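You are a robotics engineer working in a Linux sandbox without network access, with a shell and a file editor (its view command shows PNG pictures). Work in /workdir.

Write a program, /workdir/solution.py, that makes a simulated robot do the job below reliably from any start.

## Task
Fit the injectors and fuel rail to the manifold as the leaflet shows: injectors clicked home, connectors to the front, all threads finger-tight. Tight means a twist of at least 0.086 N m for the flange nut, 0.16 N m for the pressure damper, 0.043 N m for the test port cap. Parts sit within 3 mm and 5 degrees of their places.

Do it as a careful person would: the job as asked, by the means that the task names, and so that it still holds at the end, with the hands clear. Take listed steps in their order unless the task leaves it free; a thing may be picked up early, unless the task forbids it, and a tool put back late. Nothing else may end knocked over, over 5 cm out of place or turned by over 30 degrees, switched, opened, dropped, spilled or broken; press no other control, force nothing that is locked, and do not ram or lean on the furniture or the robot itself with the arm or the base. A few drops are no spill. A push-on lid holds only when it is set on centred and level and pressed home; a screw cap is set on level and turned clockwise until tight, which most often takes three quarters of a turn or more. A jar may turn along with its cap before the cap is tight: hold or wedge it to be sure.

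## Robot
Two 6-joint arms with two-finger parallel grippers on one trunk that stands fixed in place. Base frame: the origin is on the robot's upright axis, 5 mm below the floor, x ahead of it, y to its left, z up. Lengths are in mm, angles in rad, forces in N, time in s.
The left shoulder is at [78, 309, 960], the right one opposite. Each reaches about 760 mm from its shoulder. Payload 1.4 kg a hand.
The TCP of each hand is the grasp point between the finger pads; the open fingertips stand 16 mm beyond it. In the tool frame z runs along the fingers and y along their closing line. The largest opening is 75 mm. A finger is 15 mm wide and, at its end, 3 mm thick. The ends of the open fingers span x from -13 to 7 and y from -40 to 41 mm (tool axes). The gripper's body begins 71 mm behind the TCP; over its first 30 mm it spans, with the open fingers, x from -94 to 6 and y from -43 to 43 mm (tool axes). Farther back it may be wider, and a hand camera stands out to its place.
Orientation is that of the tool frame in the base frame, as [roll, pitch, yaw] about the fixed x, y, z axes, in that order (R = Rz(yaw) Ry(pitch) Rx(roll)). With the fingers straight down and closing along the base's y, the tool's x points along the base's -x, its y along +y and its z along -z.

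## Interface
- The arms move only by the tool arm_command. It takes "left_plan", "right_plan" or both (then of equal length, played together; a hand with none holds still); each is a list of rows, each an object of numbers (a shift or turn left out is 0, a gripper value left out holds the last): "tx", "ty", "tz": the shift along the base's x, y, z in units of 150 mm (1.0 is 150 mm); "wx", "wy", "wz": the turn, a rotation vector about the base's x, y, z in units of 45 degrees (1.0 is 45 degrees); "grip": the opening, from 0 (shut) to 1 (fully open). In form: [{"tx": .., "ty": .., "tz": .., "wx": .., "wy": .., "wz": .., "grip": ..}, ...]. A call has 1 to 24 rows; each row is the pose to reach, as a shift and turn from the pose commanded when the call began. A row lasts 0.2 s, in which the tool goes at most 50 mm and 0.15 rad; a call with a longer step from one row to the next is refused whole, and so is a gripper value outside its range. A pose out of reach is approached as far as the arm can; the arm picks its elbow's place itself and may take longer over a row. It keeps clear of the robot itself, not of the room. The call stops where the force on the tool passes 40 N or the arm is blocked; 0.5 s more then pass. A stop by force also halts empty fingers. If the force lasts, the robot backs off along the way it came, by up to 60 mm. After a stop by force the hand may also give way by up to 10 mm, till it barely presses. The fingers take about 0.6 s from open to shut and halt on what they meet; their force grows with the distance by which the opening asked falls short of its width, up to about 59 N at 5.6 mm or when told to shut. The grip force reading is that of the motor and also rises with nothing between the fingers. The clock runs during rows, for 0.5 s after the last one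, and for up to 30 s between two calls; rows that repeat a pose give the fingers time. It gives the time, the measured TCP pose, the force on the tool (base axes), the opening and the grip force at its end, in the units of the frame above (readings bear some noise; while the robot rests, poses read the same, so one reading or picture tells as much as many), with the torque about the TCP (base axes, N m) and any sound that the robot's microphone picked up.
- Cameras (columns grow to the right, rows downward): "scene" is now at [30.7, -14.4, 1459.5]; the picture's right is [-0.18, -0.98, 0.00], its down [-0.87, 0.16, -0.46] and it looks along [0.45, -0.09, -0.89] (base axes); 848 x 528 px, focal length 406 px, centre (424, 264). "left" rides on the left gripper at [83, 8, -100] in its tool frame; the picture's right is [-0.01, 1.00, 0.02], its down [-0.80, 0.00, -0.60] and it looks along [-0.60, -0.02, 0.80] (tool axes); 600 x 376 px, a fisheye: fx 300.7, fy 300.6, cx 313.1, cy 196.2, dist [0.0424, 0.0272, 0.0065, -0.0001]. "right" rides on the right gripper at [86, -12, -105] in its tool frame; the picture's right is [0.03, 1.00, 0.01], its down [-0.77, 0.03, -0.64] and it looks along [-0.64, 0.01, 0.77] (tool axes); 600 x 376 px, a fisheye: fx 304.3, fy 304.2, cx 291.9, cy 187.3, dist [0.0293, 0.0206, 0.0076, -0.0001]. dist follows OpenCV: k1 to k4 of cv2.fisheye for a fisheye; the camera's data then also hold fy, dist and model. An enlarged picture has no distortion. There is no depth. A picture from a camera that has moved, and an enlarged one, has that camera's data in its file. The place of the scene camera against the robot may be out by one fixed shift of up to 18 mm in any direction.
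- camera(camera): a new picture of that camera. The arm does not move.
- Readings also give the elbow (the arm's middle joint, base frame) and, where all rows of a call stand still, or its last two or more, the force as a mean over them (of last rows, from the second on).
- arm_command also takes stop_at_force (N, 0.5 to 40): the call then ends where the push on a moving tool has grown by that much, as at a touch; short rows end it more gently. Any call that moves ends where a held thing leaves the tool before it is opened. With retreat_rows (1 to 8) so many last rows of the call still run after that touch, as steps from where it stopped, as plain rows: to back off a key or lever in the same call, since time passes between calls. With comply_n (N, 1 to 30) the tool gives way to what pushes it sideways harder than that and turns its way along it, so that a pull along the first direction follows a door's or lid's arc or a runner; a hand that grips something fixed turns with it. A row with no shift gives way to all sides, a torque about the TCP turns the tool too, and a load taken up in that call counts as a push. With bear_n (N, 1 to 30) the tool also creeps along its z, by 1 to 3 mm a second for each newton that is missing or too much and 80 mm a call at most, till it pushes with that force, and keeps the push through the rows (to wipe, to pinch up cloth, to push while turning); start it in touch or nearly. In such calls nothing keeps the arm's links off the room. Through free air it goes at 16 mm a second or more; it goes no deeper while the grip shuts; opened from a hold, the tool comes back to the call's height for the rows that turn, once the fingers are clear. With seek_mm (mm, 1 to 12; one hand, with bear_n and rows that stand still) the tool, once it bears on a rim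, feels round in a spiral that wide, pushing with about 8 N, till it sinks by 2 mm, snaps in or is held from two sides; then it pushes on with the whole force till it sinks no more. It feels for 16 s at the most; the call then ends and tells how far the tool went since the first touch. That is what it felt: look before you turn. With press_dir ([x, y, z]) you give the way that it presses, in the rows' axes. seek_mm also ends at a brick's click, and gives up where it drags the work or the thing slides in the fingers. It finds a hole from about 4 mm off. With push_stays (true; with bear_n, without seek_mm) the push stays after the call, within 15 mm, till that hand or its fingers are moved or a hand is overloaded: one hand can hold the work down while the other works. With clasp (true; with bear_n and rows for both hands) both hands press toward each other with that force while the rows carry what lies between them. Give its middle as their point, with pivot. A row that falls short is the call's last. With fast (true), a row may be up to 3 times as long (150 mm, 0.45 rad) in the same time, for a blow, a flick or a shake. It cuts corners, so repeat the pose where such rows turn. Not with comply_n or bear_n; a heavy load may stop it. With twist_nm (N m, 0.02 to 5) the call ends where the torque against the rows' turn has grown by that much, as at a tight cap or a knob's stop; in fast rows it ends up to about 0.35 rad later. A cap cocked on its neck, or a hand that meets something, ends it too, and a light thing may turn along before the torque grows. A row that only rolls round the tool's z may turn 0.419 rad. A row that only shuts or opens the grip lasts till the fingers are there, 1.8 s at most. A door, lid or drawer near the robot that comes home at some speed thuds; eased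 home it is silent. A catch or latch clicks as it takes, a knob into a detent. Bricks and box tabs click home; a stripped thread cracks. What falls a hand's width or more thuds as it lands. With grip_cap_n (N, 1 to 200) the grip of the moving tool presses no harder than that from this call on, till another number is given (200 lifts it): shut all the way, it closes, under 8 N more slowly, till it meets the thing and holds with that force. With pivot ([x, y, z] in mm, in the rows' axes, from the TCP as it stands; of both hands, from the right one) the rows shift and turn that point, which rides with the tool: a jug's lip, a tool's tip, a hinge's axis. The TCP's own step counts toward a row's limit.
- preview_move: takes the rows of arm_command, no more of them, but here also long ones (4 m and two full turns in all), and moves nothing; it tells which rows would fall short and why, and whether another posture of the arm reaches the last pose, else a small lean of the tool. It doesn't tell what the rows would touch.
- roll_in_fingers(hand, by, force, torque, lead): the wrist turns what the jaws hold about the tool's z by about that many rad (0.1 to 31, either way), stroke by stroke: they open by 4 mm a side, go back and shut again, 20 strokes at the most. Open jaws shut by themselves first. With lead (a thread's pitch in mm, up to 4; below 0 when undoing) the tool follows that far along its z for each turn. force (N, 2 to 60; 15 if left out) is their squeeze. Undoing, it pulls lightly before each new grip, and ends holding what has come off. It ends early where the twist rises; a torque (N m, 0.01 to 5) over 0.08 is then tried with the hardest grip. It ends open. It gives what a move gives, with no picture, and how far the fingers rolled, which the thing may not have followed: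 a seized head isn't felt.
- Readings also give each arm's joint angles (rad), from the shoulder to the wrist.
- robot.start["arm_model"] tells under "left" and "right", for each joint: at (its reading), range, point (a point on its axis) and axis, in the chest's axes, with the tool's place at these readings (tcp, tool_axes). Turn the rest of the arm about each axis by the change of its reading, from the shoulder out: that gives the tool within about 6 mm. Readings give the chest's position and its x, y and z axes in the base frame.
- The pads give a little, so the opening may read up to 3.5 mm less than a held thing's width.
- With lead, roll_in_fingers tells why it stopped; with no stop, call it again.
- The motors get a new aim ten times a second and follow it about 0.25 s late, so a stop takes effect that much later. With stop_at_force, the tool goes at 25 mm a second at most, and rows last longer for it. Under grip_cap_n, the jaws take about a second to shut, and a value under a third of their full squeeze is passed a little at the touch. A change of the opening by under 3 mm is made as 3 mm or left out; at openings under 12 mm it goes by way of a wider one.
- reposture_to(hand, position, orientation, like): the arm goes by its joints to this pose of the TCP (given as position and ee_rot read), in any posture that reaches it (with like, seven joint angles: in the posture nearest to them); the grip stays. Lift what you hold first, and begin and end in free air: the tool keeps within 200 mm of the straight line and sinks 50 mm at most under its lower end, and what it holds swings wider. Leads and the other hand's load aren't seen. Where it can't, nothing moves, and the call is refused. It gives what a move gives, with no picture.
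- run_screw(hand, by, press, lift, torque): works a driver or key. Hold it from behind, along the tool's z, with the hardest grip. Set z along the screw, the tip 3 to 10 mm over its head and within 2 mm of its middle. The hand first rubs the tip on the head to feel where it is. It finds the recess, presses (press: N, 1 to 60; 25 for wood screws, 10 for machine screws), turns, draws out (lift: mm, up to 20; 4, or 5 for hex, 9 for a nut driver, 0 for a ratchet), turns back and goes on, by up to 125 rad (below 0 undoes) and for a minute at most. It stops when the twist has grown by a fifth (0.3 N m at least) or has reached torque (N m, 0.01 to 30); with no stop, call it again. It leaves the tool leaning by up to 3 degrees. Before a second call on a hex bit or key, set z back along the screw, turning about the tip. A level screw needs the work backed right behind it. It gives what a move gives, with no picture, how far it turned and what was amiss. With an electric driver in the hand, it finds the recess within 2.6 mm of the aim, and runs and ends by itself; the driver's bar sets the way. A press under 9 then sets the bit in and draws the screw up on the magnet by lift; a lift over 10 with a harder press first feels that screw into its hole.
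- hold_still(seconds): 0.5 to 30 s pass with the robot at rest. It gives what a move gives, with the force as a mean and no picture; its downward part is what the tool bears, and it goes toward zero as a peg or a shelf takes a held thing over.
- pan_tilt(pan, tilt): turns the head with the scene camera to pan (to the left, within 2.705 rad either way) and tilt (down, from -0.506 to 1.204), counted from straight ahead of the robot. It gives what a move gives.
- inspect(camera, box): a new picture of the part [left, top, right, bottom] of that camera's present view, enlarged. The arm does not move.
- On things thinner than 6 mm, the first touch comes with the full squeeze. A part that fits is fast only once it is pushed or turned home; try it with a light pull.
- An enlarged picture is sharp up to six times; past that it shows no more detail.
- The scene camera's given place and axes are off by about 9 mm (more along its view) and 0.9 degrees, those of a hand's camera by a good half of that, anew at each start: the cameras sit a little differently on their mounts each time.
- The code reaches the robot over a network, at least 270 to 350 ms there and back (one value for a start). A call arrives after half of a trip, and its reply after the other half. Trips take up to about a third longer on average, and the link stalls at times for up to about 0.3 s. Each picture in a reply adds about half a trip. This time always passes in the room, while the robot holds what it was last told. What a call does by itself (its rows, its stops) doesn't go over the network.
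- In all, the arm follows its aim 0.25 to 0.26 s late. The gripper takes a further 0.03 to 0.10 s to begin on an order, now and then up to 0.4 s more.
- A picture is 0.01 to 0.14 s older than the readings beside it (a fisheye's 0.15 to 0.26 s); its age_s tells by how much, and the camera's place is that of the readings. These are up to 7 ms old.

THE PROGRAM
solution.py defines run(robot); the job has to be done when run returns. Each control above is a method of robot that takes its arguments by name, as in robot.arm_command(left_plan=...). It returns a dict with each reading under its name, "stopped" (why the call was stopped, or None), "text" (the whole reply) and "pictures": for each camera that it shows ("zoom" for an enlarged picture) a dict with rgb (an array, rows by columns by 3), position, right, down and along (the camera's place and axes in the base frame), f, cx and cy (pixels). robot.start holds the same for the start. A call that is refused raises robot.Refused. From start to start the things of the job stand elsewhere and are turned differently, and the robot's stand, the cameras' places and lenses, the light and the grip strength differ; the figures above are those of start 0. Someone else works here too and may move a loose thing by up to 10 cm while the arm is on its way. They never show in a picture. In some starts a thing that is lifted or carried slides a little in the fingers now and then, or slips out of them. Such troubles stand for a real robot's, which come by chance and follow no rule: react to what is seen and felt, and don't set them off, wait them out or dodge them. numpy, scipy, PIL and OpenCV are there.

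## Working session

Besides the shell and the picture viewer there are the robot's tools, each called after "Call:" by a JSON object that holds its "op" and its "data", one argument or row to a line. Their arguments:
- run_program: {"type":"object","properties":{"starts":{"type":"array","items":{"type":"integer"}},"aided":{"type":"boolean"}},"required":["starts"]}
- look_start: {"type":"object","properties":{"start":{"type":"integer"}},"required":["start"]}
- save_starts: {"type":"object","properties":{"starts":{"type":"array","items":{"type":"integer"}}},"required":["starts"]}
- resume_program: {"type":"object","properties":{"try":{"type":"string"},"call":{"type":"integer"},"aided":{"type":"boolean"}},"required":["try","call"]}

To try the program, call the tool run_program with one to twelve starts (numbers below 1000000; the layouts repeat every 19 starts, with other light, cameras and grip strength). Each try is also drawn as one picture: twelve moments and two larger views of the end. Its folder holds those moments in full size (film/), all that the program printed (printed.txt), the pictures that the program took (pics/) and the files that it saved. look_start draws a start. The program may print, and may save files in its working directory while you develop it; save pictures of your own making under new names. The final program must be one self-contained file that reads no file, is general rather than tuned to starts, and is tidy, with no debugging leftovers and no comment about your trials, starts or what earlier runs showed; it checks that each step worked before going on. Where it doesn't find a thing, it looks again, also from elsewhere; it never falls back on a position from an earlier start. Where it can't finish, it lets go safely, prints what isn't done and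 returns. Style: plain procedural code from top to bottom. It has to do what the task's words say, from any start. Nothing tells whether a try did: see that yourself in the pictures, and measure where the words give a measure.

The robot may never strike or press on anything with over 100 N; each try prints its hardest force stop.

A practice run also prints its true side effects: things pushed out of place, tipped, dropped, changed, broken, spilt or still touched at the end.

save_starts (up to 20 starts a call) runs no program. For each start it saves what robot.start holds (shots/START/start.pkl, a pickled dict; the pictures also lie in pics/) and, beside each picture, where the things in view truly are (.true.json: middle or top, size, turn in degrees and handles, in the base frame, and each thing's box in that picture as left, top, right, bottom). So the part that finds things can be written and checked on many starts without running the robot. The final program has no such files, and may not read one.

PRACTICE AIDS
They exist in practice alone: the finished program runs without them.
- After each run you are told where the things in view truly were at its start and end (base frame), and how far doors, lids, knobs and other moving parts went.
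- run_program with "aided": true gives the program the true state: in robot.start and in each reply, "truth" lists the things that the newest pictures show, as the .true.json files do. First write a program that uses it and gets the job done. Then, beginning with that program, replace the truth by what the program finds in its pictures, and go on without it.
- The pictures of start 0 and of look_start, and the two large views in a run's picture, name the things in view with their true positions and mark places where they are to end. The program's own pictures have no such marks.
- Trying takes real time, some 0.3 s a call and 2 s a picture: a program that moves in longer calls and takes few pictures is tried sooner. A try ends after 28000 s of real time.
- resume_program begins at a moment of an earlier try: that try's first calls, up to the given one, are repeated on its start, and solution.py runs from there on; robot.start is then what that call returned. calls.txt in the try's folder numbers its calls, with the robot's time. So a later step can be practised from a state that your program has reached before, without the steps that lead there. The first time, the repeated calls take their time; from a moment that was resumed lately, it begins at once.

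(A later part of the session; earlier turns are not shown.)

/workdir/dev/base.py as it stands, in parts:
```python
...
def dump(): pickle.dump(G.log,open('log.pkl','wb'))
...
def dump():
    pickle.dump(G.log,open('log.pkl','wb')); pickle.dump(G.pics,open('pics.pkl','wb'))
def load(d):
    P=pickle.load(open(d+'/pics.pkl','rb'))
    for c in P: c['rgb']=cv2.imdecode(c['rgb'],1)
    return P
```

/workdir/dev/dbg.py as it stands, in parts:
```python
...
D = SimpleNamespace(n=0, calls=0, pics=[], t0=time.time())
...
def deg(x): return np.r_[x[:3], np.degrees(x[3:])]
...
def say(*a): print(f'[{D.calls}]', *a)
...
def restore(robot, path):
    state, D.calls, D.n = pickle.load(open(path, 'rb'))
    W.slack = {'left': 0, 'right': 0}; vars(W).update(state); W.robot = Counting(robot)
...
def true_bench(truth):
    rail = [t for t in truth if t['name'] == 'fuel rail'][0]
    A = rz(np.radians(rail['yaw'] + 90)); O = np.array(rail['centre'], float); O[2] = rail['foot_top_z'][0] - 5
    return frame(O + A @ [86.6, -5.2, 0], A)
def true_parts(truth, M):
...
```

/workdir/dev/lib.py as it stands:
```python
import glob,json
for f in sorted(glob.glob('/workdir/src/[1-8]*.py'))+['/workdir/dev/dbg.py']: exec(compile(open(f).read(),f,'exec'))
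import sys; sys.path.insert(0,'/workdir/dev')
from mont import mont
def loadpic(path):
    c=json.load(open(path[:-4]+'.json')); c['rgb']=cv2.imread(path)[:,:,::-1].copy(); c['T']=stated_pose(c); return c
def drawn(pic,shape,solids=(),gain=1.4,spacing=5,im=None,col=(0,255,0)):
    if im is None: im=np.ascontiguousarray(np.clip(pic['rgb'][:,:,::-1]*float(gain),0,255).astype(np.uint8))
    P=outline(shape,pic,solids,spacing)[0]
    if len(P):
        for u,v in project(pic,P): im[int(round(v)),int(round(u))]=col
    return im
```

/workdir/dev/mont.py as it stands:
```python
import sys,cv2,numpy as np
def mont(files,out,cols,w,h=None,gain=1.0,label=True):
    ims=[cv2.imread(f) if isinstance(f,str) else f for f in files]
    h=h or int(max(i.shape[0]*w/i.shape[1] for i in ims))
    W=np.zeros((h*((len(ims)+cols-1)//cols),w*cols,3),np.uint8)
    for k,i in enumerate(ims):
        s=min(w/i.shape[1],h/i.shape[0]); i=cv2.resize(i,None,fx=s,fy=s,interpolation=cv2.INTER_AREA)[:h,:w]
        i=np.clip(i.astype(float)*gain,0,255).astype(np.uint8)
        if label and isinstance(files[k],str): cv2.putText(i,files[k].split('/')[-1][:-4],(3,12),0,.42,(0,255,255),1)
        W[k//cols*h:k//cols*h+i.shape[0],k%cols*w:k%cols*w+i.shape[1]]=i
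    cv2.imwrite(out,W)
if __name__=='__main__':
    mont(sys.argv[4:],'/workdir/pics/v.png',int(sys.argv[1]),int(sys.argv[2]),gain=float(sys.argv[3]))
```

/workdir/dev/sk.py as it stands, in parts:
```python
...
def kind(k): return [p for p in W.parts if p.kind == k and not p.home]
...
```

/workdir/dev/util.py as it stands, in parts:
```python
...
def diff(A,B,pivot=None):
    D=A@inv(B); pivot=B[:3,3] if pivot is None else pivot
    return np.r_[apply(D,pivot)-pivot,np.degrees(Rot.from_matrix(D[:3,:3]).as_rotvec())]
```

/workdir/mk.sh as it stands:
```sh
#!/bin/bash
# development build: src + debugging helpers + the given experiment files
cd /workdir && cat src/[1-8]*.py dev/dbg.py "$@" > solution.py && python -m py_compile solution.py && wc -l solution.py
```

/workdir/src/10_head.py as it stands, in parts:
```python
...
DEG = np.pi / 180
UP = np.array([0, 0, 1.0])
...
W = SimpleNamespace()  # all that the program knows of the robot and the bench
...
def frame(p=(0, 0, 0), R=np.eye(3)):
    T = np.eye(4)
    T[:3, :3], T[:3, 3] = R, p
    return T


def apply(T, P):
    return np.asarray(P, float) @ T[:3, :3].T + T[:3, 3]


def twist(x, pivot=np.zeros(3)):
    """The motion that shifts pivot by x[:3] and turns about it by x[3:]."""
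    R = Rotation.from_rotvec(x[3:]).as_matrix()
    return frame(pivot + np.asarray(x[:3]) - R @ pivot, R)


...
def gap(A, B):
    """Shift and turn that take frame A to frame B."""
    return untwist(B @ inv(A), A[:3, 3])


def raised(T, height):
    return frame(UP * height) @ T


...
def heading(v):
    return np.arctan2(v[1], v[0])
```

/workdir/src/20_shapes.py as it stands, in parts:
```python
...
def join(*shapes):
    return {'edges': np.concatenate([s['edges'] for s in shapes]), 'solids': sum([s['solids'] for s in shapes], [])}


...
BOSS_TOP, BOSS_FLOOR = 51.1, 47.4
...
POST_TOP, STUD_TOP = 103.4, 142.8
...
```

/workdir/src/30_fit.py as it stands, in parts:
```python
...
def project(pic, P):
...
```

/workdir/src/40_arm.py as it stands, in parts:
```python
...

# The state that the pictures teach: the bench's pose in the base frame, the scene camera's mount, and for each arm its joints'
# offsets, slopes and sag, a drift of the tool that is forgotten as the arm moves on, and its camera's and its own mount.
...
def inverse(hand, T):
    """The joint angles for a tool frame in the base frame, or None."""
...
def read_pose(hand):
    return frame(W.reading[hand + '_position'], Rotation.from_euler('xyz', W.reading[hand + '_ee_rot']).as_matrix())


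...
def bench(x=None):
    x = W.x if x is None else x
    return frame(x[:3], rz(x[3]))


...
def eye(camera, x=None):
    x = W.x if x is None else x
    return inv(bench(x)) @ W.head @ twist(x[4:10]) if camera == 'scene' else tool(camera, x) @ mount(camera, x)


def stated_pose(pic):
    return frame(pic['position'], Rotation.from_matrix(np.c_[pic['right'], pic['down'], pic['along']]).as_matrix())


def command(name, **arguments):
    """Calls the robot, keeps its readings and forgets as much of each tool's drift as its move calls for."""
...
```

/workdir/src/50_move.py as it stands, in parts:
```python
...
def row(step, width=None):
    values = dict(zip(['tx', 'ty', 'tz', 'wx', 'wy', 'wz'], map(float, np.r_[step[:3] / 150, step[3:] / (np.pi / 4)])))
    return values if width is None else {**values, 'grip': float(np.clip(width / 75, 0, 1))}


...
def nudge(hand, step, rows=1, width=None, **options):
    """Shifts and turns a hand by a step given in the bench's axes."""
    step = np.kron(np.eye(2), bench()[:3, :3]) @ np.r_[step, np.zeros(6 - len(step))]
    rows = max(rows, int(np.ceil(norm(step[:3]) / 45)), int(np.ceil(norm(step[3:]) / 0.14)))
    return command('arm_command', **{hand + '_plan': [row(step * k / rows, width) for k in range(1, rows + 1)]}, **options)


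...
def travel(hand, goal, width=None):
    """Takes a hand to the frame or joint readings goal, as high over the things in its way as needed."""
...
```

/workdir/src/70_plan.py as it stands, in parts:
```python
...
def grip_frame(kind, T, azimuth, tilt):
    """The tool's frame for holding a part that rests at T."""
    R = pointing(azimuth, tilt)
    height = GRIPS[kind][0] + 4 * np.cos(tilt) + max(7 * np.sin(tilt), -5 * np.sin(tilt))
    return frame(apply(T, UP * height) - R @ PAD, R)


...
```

View /workdir/pics/v.png

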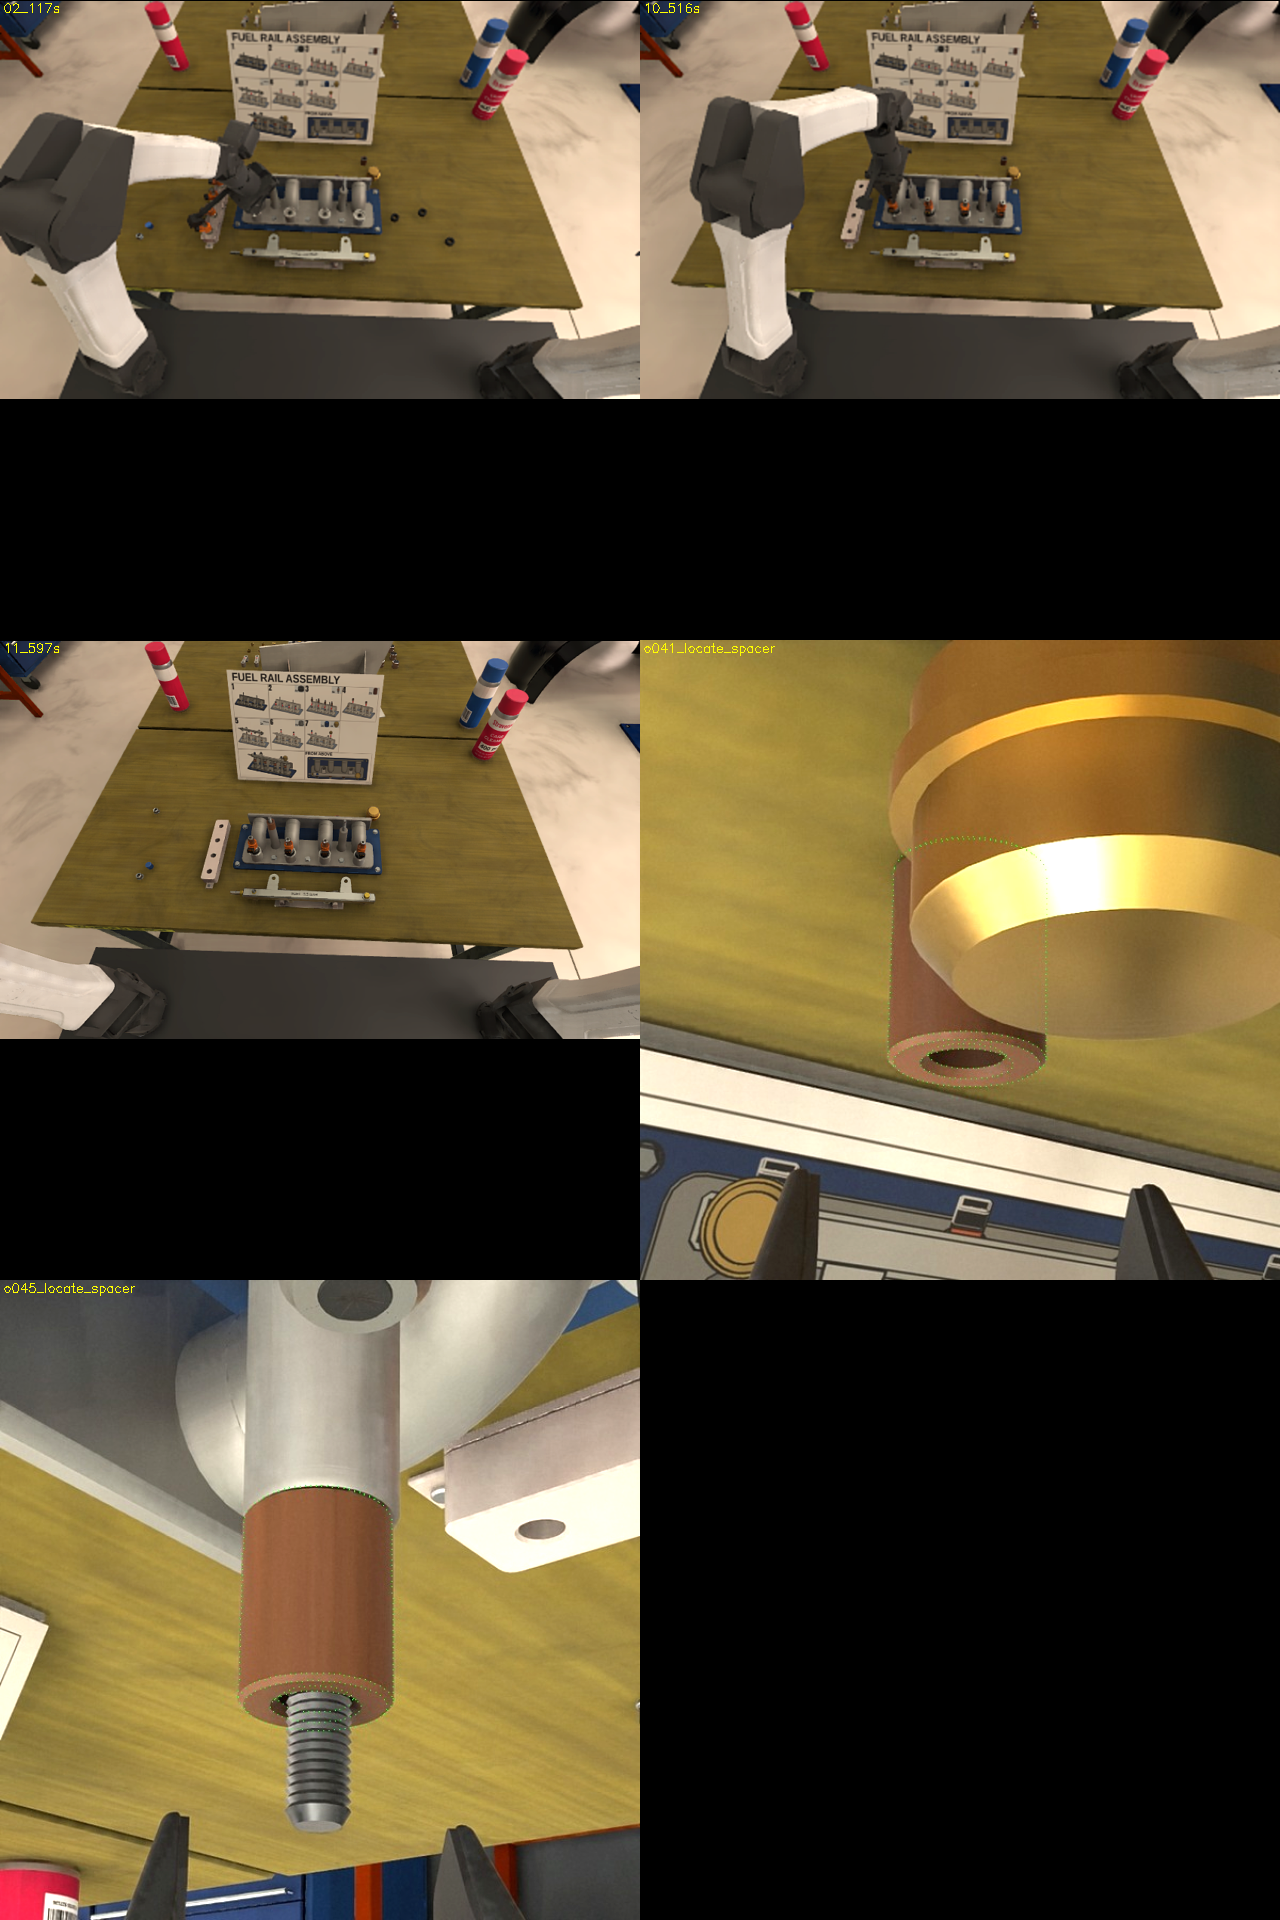

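```bash
cd /workdir && cat > dev/t.py <<'E'
exec(open('/workdir/dev/lib.py').read())
restore(SimpleNamespace(start=None),'/workdir/runs/010_start4/ck_cal.pkl')
data=pickle.load(open('runs/015_start4/play.pkl','rb'))
for i,hand in enumerate(['right','left']):
    d=[x for x in data if x['hand']==hand]
    T=d[0]['read'].copy(); C=[]
    for k,x in enumerate(d):
        if k:
            s=np.kron(np.eye(2),bench()[:3,:3])@x['step']; T=twist(s,T[:3,3])@T
        C.append(inverse(hand,T))
    C=np.degrees(C); Q=np.degrees([x['q'] for x in d])
    for j in range(6):
        best=[]
        for w in np.arange(0,1.5,.02):
            q=[C[0,j]]
            for c in C[1:,j]: q.append(np.clip(q[-1],c-w,c+w))
            e=(Q[:,j]-q)[3:]; best.append((e.std(),w))
        print(hand,j+1,'sd raw %.3f'%(Q[:,j]-C[:,j]).std(),'best resid %.3f at half width %.2f'%min(best), 'dC sd %.2f'%np.diff(C[:,j]).std())
    for j in (0,1,2):
        print(' dC',np.diff(C[:,j])[5:25]); print(' dQ',np.diff(Q[:,j])[5:25]); print(' C-Q',(C-Q)[6:26,j]-(C-Q)[:,j].mean())
E
python dev/t.py
```

```text
right 1 sd raw 0.078 best resid 0.066 at half width 0.04 dC sd 0.52
right 2 sd raw 0.235 best resid 0.200 at half width 0.12 dC sd 1.51
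right 3 sd raw 0.421 best resid 0.407 at half width 0.10 dC sd 2.79
right 4 sd raw 0.326 best resid 0.308 at half width 0.12 dC sd 2.13
right 5 sd raw 0.167 best resid 0.129 at half width 0.12 dC sd 0.71
right 6 sd raw 0.188 best resid 0.118 at half width 0.16 dC sd 0.82
 dC [ 0.24 -0.18 -0.09  0.33 -0.46  0.09 -0.32  0.3   0.53  0.18 -0.72  0.04  1.53 -0.63 -0.65  0.38 -0.66  0.29 -0.33  0.1 ]
 dQ [ 0.22 -0.18  0.01  0.21 -0.23 -0.01 -0.32  0.33  0.43  0.17 -0.68  0.    1.43 -0.51 -0.6   0.25 -0.6   0.13 -0.25  0.09]
 C-Q [ 0.   -0.   -0.1   0.02 -0.21 -0.11 -0.11 -0.13 -0.04 -0.03 -0.07 -0.03  0.07 -0.05 -0.1   0.02 -0.04  0.12  0.05  0.05]
 dC [-3.66  1.42  4.01 -1.34 -1.57  0.94  0.15  0.33 -1.94  1.05  0.87 -0.37 -2.03  0.39  2.92 -0.74  0.14 -0.47 -0.53  0.13]
 dQ [-3.52  1.27  4.36 -1.56 -1.39  0.31  0.51  0.1  -1.76  0.41  1.33  0.15 -1.95  0.06  2.89 -0.71 -0.   -0.26 -0.83  0.  ]
 C-Q [-0.2  -0.04 -0.39 -0.17 -0.36  0.28 -0.08  0.15 -0.03  0.61  0.15 -0.36 -0.44 -0.12 -0.08 -0.12  0.02 -0.2   0.1   0.23]
 dC [ 4.94 -2.25 -6.45  2.29  1.82 -1.39 -1.61  0.09  4.63 -1.53 -0.48  0.21  3.83 -1.24 -5.33  1.62 -0.7   0.79  3.91 -0.89]
 dQ [ 4.32 -1.97 -7.17  3.16  1.71 -0.73 -2.15  0.2   4.82 -0.69 -1.37 -0.62  3.92 -0.94 -5.31  1.86 -0.59  0.5   4.62 -1.16]
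 C-Q [ 0.58  0.3   1.01  0.14  0.24 -0.41  0.13  0.02 -0.16 -1.   -0.1   0.72  0.63  0.33  0.31  0.07 -0.04  0.25 -0.47 -0.19]
left 1 sd raw 0.098 best resid 0.090 at half width 0.04 dC sd 0.58
left 2 sd raw 0.177 best resid 0.127 at half width 0.16 dC sd 0.86
left 3 sd raw 0.280 best resid 0.245 at half width 0.12 dC sd 1.52
left 4 sd raw 0.278 best resid 0.245 at half width 0.12 dC sd 1.29
left 5 sd raw 0.173 best resid 0.136 at half width 0.16 dC sd 0.57
left 6 sd raw 0.203 best resid 0.134 at half width 0.16 dC sd 0.73
 dC [ 0.98 -0.14 -0.66 -0.12  0.61 -0.09 -1.61  0.33  0.64 -0.2   0.83 -0.36 -1.34  0.51  0.72  0.17 -0.25  0.13  0.33 -0.22]
 dQ [ 1.   -0.13 -0.67 -0.11  0.46  0.07 -1.46  0.22  0.73 -0.21  0.71 -0.3  -1.27  0.27  0.64  0.19 -0.27  0.19  0.25 -0.02]
 C-Q [-0.01 -0.01 -0.   -0.01  0.13 -0.02 -0.17 -0.06 -0.16 -0.15 -0.03 -0.09 -0.16  0.08  0.17  0.15  0.17  0.11  0.19 -0.01]
 dC [ 0.99  0.11 -1.58  0.67  1.2  -0.32  0.75  0.12  0.14 -1.48  0.96 -0.07 -1.69  0.11  1.64  0.4  -2.51  0.4   1.31 -0.3 ]
 dQ [ 0.7   0.11 -1.16  0.3   1.08 -0.02  0.57  0.1   0.01 -1.21  0.68  0.27 -1.49 -0.02  1.42  0.46 -2.34  0.01  1.42  0.05]
 C-Q [ 0.18  0.18 -0.24  0.13  0.25 -0.05  0.13  0.15  0.29  0.02  0.31 -0.04 -0.24 -0.11  0.12  0.06 -0.1   0.29  0.18 -0.17]
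 dC [-1.73 -0.35  2.54 -1.15 -2.02  0.42 -0.14 -0.04 -0.63  1.85 -0.76  0.19  3.81 -0.47 -3.86 -0.84  4.91 -0.94 -2.16  0.06]
 dQ [-1.13 -0.36  2.07 -0.86 -1.74 -0.02  0.09 -0.07 -0.24  1.53 -0.34 -0.66  3.75 -0.24 -3.57 -1.15  4.97 -0.24 -2.68 -0.39]
 C-Q [-0.28 -0.28  0.19 -0.09 -0.37  0.07 -0.16 -0.13 -0.51 -0.2  -0.62  0.23  0.3   0.07 -0.22  0.09  0.04 -0.66 -0.14  0.31]
```

```bash
cd /workdir && cat > dev/x3.py <<'E'
def run(robot):
    restore(robot, '/workdir/runs/010_start4/ck_cal.pkl')
    data = []
    for hand, T0 in [('right', raised(grip_frame('spacer', frame((38, 88, POST_TOP)), 45 * DEG, 38 * DEG), 60)), ('right', raised(grip_frame('seal', frame((0, -44, BOSS_FLOOR)), 135 * DEG, 0), 45))]:
        travel(hand, T0, 30)
        for n in (1, 3, 6):
            rnd = np.random.default_rng(0); off = np.zeros(6); E = []
            for k in range(21):
                new = rnd.normal(size=6) * np.r_[2, 2, 2, np.ones(3) * 0.2 * DEG] * (1 if k % 3 else 2)
                if k % 2: new = off + (new - off) * 0.3
                if k == 20: new *= 0
                step = new - off; off = new; before = read_pose(hand)
                command('arm_command', **{hand + '_plan': [row(step * np.sin(np.pi / 2 * i / n)) for i in range(1, n + 1)]})
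                E.append(gap(before, read_pose(hand)) - step)
                data.append(dict(hand=hand, n=n, k=k, step=step, before=before, read=read_pose(hand), F=W.reading[hand + '_ft_force'], M=W.reading[hand + '_ft_torque']))
            say(n, deg(np.std(E, axis=0)), round(time.time() - D.t0))
    pickle.dump(data, open('play.pkl', 'wb'))
E
./mk.sh dev/x3.py
```

```text
947 solution.py
```

Call:
{"op": "resume_program", "data": {
  "try": "010_start4",
  "call": 40
}}

```text
start 4: the program ran to its end; ended at 274 s after 129 calls; force stops 0; side effects: none; picture: runs/018_start4/film.png
truly, at the start (base frame, mm): injector seal middle [435.0, -188.0, 749.0], turned -23.0 degrees; injector seal middle [370.0, -321.0, 749.0], turned 144.0 degrees; injector seal middle [607.0, 305.0, 749.0], turned -89.0 degrees; injector seal middle [453.0, -264.0, 749.0], turned 109.0 degrees; fuel rail middle [331.0, 50.0, 771.0], turned -91.0 degrees; rail spacer middle [620.0, -113.0, 755.0], turned -72.0 degrees; orange injector middle [367.0, 297.0, 785.0], turned -161.0 degrees; orange injector middle [415.0, 297.0, 785.0], turned -173.0 degrees; orange injector middle [458.0, 296.0, 785.0], turned -155.0 degrees; orange injector middle [506.0, 296.0, 785.0], turned -169.0 degrees; flange nut middle [568.0, 496.0, 748.0], turned 116.0 degrees; flange nut middle [360.0, 474.0, 748.0], turned -111.0 degrees; pressure damper middle [566.0, -135.0, 761.0], turned -78.0 degrees; test port cap middle [389.0, 456.0, 751.0], turned -155.0 degrees
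truly, at the end (base frame, mm): injector seal middle [435.0, -188.0, 749.0], turned -23.0 degrees; injector seal middle [370.0, -321.0, 749.0], turned 144.0 degrees; injector seal middle [607.0, 305.0, 749.0], turned -89.0 degrees; injector seal middle [453.0, -264.0, 749.0], turned 109.0 degrees; fuel rail middle [331.0, 50.0, 771.0], turned -91.0 degrees; rail spacer middle [548.0, -33.0, 755.0], turned -7.0 degrees; rail spacer middle [620.0, -113.0, 755.0], turned -72.0 degrees; orange injector middle [367.0, 297.0, 785.0], turned -161.0 degrees; orange injector middle [415.0, 297.0, 785.0], turned -173.0 degrees; orange injector middle [458.0, 296.0, 785.0], turned -155.0 degrees; orange injector middle [506.0, 296.0, 785.0], turned -169.0 degrees; flange nut middle [568.0, 496.0, 748.0], turned 116.0 degrees; flange nut middle [360.0, 474.0, 748.0], turned -111.0 degrees; pressure damper middle [566.0, -135.0, 761.0], turned -78.0 degrees; test port cap middle [389.0, 456.0, 751.0], turned -155.0 degrees; leaflet middle [792.0, 67.0, 875.0], turned -91.0 degrees
[63] 1 [0.35 1.01 1.58 0.25 0.21 0.16] 13
[84] 3 [0.58 0.58 1.8  0.3  0.22 0.17] 24
[105] 6 [0.62 0.72 1.65 0.3  0.22 0.22] 41
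[127] 1 [0.48 0.95 1.08 0.26 0.21 0.18] 52
[148] 3 [0.68 0.81 1.15 0.25 0.22 0.19] 63
[169] 6 [0.64 0.88 1.13 0.3  0.23 0.2 ] 77
```

```bash
cd /workdir && cat > dev/t.py <<'E'
exec(open('/workdir/dev/lib.py').read())
data=pickle.load(open('runs/018_start4/play.pkl','rb'))
for b in range(6):
    d=data[21*b:21*b+21]; hand='right'
    T=d[0]['before'].copy(); C=[]
    for x in d:
        T=twist(x['step'],T[:3,3])@T; C.append(inverse(hand,T))
    C=np.degrees(C); Q=np.degrees([inverse(hand,x['read']) for x in d]); out=''
    for j in range(6):
        best=[]
        for w in np.arange(0,1.5,.02):
            q=[C[0,j]]
            for c in C[1:,j]: q.append(np.clip(q[-1],c-w,c+w))
            e=(Q[:,j]-q)[2:]; best.append((e.std(),w))
        out+=' | %.2f>%.2f w%.2f'%((Q[:,j]-C[:,j]).std(),*min(best))
    print(d[0]['n'],out)
    if b in(2,5):
      for j in (1,2):
        print(' dC',np.diff(C[:,j])); print(' dQ',np.diff(Q[:,j])); print(' C-Q',(C-Q)[1:,j]-(C-Q)[:,j].mean())
E
python dev/t.py
```

```text
1  | 0.08>0.07 w0.04 | 0.28>0.26 w0.12 | 0.43>0.43 w0.14 | 0.33>0.24 w0.38 | 0.16>0.14 w0.10 | 0.14>0.10 w0.10
3  | 0.06>0.06 w0.02 | 0.20>0.15 w0.14 | 0.34>0.33 w0.02 | 0.31>0.25 w0.26 | 0.12>0.06 w0.14 | 0.18>0.13 w0.12
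6  | 0.07>0.06 w0.04 | 0.22>0.14 w0.26 | 0.36>0.37 w0.06 | 0.33>0.27 w0.26 | 0.12>0.10 w0.10 | 0.20>0.09 w0.26
 dC [ 0.38 -1.18  0.48  1.   -0.32 -1.67  0.79  2.32 -0.88 -1.28  0.67  0.5   0.12 -1.3   0.63 -0.   -0.16 -1.4   0.41  1.07]
 dQ [ 0.14 -1.1   0.42  0.87 -0.16 -1.46  0.23  2.56 -0.41 -1.41  0.37  0.58  0.12 -0.9  -0.05 -0.02 -0.01 -0.77  0.09  0.78]
 C-Q [ 0.06 -0.02  0.04  0.17  0.02 -0.19  0.37  0.13 -0.33 -0.2   0.09  0.02  0.02 -0.38  0.3   0.32  0.17 -0.46 -0.14  0.15]
 dC [-0.43  2.84 -0.86 -1.93  0.49  2.31 -1.33 -3.97  1.56  1.56 -1.03 -1.89  0.29  3.38 -0.97  0.48 -0.01  2.74 -1.05 -2.03]
 dQ [-0.09  2.94 -1.17 -1.55  0.59  1.9  -0.78 -4.39  1.06  1.69 -0.77 -1.96  0.24  2.96  0.02  0.91 -0.43  1.71 -0.83 -1.59]
 C-Q [-0.09 -0.19  0.13 -0.25 -0.35  0.06 -0.49 -0.07  0.43  0.31  0.05  0.12  0.17  0.59 -0.4  -0.83 -0.41  0.62  0.39 -0.04]
1  | 0.08>0.08 w0.04 | 0.20>0.16 w0.14 | 0.31>0.29 w0.04 | 0.28>0.23 w0.14 | 0.13>0.09 w0.40 | 0.17>0.13 w0.10
3  | 0.06>0.05 w0.02 | 0.25>0.14 w0.22 | 0.38>0.28 w0.20 | 0.29>0.20 w0.20 | 0.15>0.05 w0.26 | 0.20>0.12 w0.16
6  | 0.06>0.05 w0.04 | 0.22>0.18 w0.24 | 0.35>0.35 w0.02 | 0.34>0.29 w0.22 | 0.11>0.03 w0.18 | 0.24>0.15 w0.26
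 dC [ 0.4  -0.78  0.35  0.88 -0.3  -1.84  0.76  2.17 -0.76 -1.15  0.59  0.14  0.22 -0.97  0.58  0.29 -0.21 -1.25  0.29  0.94]
 dQ [ 0.23 -0.66  0.48  0.53 -0.14 -1.54  0.32  1.91 -0.26 -1.19  0.23  0.31  0.39 -0.46  0.07  0.02 -0.06 -1.04  0.45  0.46]
 C-Q [ 0.07 -0.05 -0.18  0.17  0.01 -0.29  0.16  0.42 -0.09 -0.04  0.31  0.14 -0.03 -0.55 -0.04  0.23  0.08 -0.13 -0.28  0.2 ]
 dC [-0.43  2.26 -0.75 -1.63  0.43  2.25 -1.17 -3.42  1.29  1.41 -0.86 -1.19  0.07  2.58 -0.81  0.17  0.07  2.4  -0.88 -1.81]
 dQ [-0.24  2.31 -1.07 -1.14  0.55  1.92 -0.77 -3.06  0.76  1.46 -0.62 -1.42 -0.4   2.01 -0.26  0.87  0.01  2.16 -1.47 -1.3 ]
 C-Q [ 0.13  0.08  0.4  -0.09 -0.21  0.12 -0.28 -0.65 -0.11 -0.16 -0.41 -0.18  0.29  0.85  0.3  -0.4  -0.34 -0.1   0.49 -0.02]
```

```bash
cd /workdir && cat > dev/x3.py <<'E'
def run(robot):
    restore(robot, '/workdir/runs/010_start4/ck_cal.pkl')
    hand, T0 = 'right', raised(grip_frame('spacer', frame((38, 88, POST_TOP)), 45 * DEG, 38 * DEG), 60)
    travel(hand, T0, 30)
    rnd = np.random.default_rng(0); off = np.zeros(6)
    for k in range(10):
        new = rnd.normal(size=6) * np.r_[2, 2, 2, np.ones(3) * 0.2 * DEG]
        step = new - off; off = new; before = read_pose(hand)
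        command('arm_command', **{hand + '_plan': [row(step * np.sin(np.pi / 2 * i / 3)) for i in range(1, 4)]})
        a = read_pose(hand); command('hold_still', seconds=1.0); b = read_pose(hand)
        say(step[:3], gap(before, a)[:3], gap(a, b)[:3], W.reading[hand + '_ft_force'])
    for k in range(12):
        before = read_pose(hand); nudge(hand, UP * (0.7 if k < 6 else -0.7)); say(gap(before, read_pose(hand))[:3], W.reading[hand + '_ft_force'])
E
./mk.sh dev/x3.py
```

```text
943 solution.py
```

Call:
{"op": "resume_program", "data": {
  "try": "010_start4",
  "call": 40
}}

```text
start 4: the program ran to its end; ended at 124 s after 34 calls; force stops 0; side effects: none; picture: runs/019_start4/film.png
truly, at the start (base frame, mm): injector seal middle [435.0, -188.0, 749.0], turned -23.0 degrees; injector seal middle [370.0, -321.0, 749.0], turned 144.0 degrees; injector seal middle [607.0, 305.0, 749.0], turned -89.0 degrees; injector seal middle [453.0, -264.0, 749.0], turned 109.0 degrees; fuel rail middle [331.0, 50.0, 771.0], turned -91.0 degrees; rail spacer middle [620.0, -113.0, 755.0], turned -72.0 degrees; orange injector middle [367.0, 297.0, 785.0], turned -161.0 degrees; orange injector middle [415.0, 297.0, 785.0], turned -173.0 degrees; orange injector middle [458.0, 296.0, 785.0], turned -155.0 degrees; orange injector middle [506.0, 296.0, 785.0], turned -169.0 degrees; flange nut middle [568.0, 496.0, 748.0], turned 116.0 degrees; flange nut middle [360.0, 474.0, 748.0], turned -111.0 degrees; pressure damper middle [566.0, -135.0, 761.0], turned -78.0 degrees; test port cap middle [389.0, 456.0, 751.0], turned -155.0 degrees
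truly, at the end (base frame, mm): injector seal middle [435.0, -188.0, 749.0], turned -23.0 degrees; injector seal middle [607.0, 305.0, 749.0], turned -89.0 degrees; fuel rail middle [331.0, 50.0, 771.0], turned -91.0 degrees; rail spacer middle [620.0, -113.0, 755.0], turned -72.0 degrees; orange injector middle [367.0, 297.0, 785.0], turned -161.0 degrees; orange injector middle [415.0, 297.0, 785.0], turned -173.0 degrees; orange injector middle [458.0, 296.0, 785.0], turned -155.0 degrees; orange injector middle [506.0, 296.0, 785.0], turned -169.0 degrees; flange nut middle [568.0, 496.0, 748.0], turned 116.0 degrees; flange nut middle [360.0, 474.0, 748.0], turned -111.0 degrees; test port cap middle [389.0, 456.0, 751.0], turned -155.0 degrees; leaflet middle [792.0, 67.0, 875.0], turned -91.0 degrees
[44] [ 0.25 -0.26  1.28] [0.4 0.  0.7] [0.  0.  0.1] [-2.4, -2.6, 0.4]
[46] [ 2.36  2.16 -2.69] [ 3.1  1.1 -2.3] [-0.  0.  0.] [-3.2, -2.9, -0.1]
[48] [-7.26 -2.33 -1.08] [-7.3 -2.3 -4.4] [ 0.   0.  -0.2] [2.0, 2.5, 0.2]
[50] [5.47 2.52 2.23] [6.6 3.2 5.2] [0. 0. 0.] [-1.3, -2.8, -1.1]
[52] [ 0.98 -1.9  -1.23] [ 0.2 -2.4 -3.2] [-0. -0.  0.] [0.7, 2.0, -0.2]
[54] [-3.83 -0.61  1.17] [-3.7 -0.6  1.4] [-0.4 -0.1 -0.5] [2.6, 2.6, 0.4]
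[56] [0.71 0.16 1.89] [1.3 1.9 4.8] [ 0.1 -1.1 -1.6] [1.1, 1.8, 0.3]
[58] [ 4.    1.82 -1.04] [4.7 2.3 0. ] [-0.6  0.6  0.9] [-2.3, -2.9, -0.5]
[60] [0.91 1.07 0.19] [-0.6  0.8 -1.8] [ 0.9 -0.1  0.8] [-1.5, -2.5, 0.3]
[62] [-6.18 -1.84  0.14] [-5.8 -1.9 -2.7] [-0. -0.  0.] [3.9, 2.0, -0.3]
[63] [-0.  -0.   1.6] [3.4, 3.0, 0.2]
[64] [ 0. -0. -0.] [2.5, 2.2, 0.8]
[65] [0.  0.1 0.5] [-0.8, -0.4, -0.9]
[66] [0.3 0.1 2.3] [-0.4, -0.1, -0.8]
[67] [0.1 0.  0. ] [-1.2, -1.6, -0.9]
[68] [-0.3 -0.4  1.6] [3.7, 1.5, 0.7]
[69] [0.2 0.4 0.6] [-2.5, -1.5, -0.2]
[70] [ 0. -0.  0.] [-0.7, -2.2, -0.5]
[71] [ 0.1 -0.  -0.7] [-1.2, -1.3, 0.6]
[72] [-0.2 -0.1 -1.1] [0.6, 0.4, 1.2]
[73] [-0.3 -0.3 -1.2] [1.6, 1.8, 1.5]
[74] [ 0.8 -0.3 -0.4] [0.1, 0.2, 0.7]
```

```bash
cd /workdir
ls shots/4 shots/4/pics; cat > dev/t.py <<'E'
exec(open('/workdir/dev/lib.py').read())
import collections
ims=[]
for n in range(19):
    st=pickle.load(open(f'shots/{n}/start.pkl','rb')); tr={}
    for f in glob.glob(f'shots/{n}/pics/*.true.json'):
        j=json.load(open(f)); j=j if isinstance(j,list) else j.get('things',j)
        for t in j: tr[(t['name'],tuple(np.round(t['centre'])))]=t
    tr=list(tr.values()); M=true_bench(tr); ps=true_parts(tr,M)
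    c=collections.Counter(p.kind for p in ps)
    miss={k:v-c[k] for k,v in dict(seal=4,injector=4,spacer=2,nut=2,cap=1,damper=1).items() if c[k]<v}
    lf=[apply(inv(M),t['centre']).round().tolist()+[round(t['yaw']-np.degrees(heading(M[:3,0])))] for t in tr if t['name']=='leaflet']
    print(n,M[:3,3].round(),round(np.degrees(heading(M[:3,0]))),'miss',miss,'leaf',lf,' '.join(f'{p.kind[:2]}({p.T[0,3]:.0f},{p.T[1,3]:.0f})' for p in ps if p.kind!='rail' and not (p.kind=='injector' and abs(p.T[1,3]-245)<5)))
    pic=st['pictures']['scene']; pic['T']=inv(M)@stated_pose(pic)
    X,Y=np.meshgrid(np.arange(520,-330,-4.),np.arange(720,-720,-4.),indexing='ij')
    uv=project(pic,np.c_[X.ravel(),Y.ravel(),0*X.ravel()]).reshape(*X.shape,2).astype(np.float32)
    im=cv2.remap(pic['rgb'][:,:,::-1],uv[...,0],uv[...,1],cv2.INTER_LINEAR); cv2.putText(im,str(n),(5,20),0,.6,(0,255,255),2)
    cv2.rectangle(im,(int((720-470)/4),int((520-220)/4)),(int((720+470)/4),int((520+170)/4)),(0,0,255),1)
    ims.append(im)
mont(ims,'pics/v.png',4,360,gain=1.3)
E
python dev/t.py
```

```text
shots/4:
pics
start.pkl

shots/4/pics:
000_left.json
000_left.png
000_left.true.json
000_right.json
000_right.png
000_right.true.json
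000_scene.json
000_scene.png
000_scene.true.json
0 [519. -39. 745.] 4 miss {'spacer': 1} leaf [] se(9,-309) se(-155,-378) se(-156,211) se(-72,417) sp(54,-350) nu(-9,344) nu(24,-252) da(132,-395) ca(77,377)
1 [ 445. -377.  739.] -44 miss {'nut': 1, 'cap': 1} leaf [] se(-165,159) se(-27,325) se(-55,-205) se(-83,438) sp(-56,-321) sp(-145,-0) nu(-131,229) da(61,-227)
2 [ 483. -148.  732.] -7 miss {} leaf [] se(-21,342) se(-123,-313) se(-153,-121) se(180,288) sp(-77,-366) sp(36,-217) in(-104,262) nu(12,392) nu(56,-363) da(-89,-231) ca(-70,349)
3 [465.  52. 734.] 4 miss {} leaf [] se(1,-266) se(151,192) se(-18,365) se(-35,-341) sp(166,-109) sp(-30,-239) nu(152,263) nu(124,357) da(-137,-319) ca(-145,-167)
4 [417.  43. 743.] -1 miss {'spacer': 1} leaf [] se(22,-231) se(-41,-365) se(185,265) se(41,-307) sp(205,-153) nu(143,455) nu(-65,430) da(152,-176) ca(-36,412)
5 [428.  12. 741.] 4 miss {} leaf [] se(-177,167) se(48,-248) se(-74,488) se(-161,34) sp(-146,-184) sp(228,-290) nu(61,325) nu(-17,-233) da(124,-298) ca(-91,-371)
6 [ 464. -176.  738.] -4 miss {} leaf [] se(-145,-261) se(-109,-395) se(-65,-337) se(-58,469) sp(55,-211) sp(159,226) nu(-155,-16) nu(261,-346) da(142,-86) ca(183,-69)
7 [446. -24. 742.] -2 miss {'nut': 1} leaf [[346.0, -107.0, 133.0, -96]] se(-132,400) se(186,-182) se(-145,-25) se(-155,304) sp(-42,-423) sp(33,-403) nu(-52,402) da(-8,-210) ca(51,-337)
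8 [492. -88. 741.] 3 miss {'cap': 1} leaf [] se(-102,-289) se(-42,312) se(-120,452) se(-90,389) sp(275,-284) sp(-44,-272) nu(-130,265) nu(170,-40) da(192,-198)
9 [ 430. -104.  735.] -7 miss {} leaf [] se(-59,-360) se(-57,398) se(-123,209) se(208,309) sp(152,-378) sp(84,-208) in(-81,253) nu(-142,341) nu(67,-321) da(-74,-220) ca(121,-271)
10 [506. -31. 740.] 4 miss {'spacer': 1} leaf [] se(-142,226) se(16,-209) se(113,-317) se(-126,330) sp(-56,-341) nu(141,210) nu(-108,-303) da(-54,-256) ca(-128,423)
11 [374. 171. 744.] -5 miss {} leaf [] se(199,-212) se(24,438) se(-23,351) se(146,92) sp(155,45) sp(165,-124) nu(-147,310) nu(-38,-372) da(174,-174) ca(-88,-274)
12 [516.  65. 735.] 2 miss {'cap': 1} leaf [] se(-22,316) se(-90,306) se(148,395) se(-125,-327) sp(-75,-245) sp(29,-344) nu(2,417) nu(-18,-364) da(130,-122)
13 [429.  85. 748.] 3 miss {} leaf [] se(125,185) se(-68,491) se(70,-283) se(85,304) sp(48,-394) sp(230,-272) in(-51,269) nu(72,358) nu(166,-153) da(-32,-256) ca(-94,-193)
14 [ 473. -112.  733.] 1 miss {} leaf [] se(-156,-191) se(-23,-330) se(-91,474) se(24,326) sp(123,-249) sp(-63,-391) in(-75,229) nu(-39,-230) nu(-1,482) da(73,-215) ca(-91,308)
15 [381.  -3. 738.] -2 miss {'seal': 1, 'spacer': 1, 'nut': 1} leaf [[319.0, 6.0, 133.0, -92]] se(-38,392) se(73,-239) se(201,245) sp(-81,-226) in(80,324) nu(-30,-332) da(-57,-435) ca(39,-227)
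16 [486.   8. 747.] 0 miss {'nut': 1} leaf [] se(-71,308) se(170,137) se(142,302) se(-97,-382) sp(127,-404) sp(-157,1) nu(-160,-331) da(-57,-297) ca(56,-266)
17 [ 374. -338.  744.] -39 miss {} leaf [] se(145,344) se(-28,-369) se(185,-391) se(-155,282) sp(151,-336) sp(136,-131) nu(140,158) nu(-62,-313) da(-83,-223) ca(-50,355)
18 [ 528. -141.  730.] 1 miss {} leaf [] se(-141,-184) se(-133,326) se(182,-362) se(-24,320) sp(-149,-42) sp(-103,-302) in(-97,238) nu(-37,384) nu(176,399) da(153,-32) ca(-54,-258)
```

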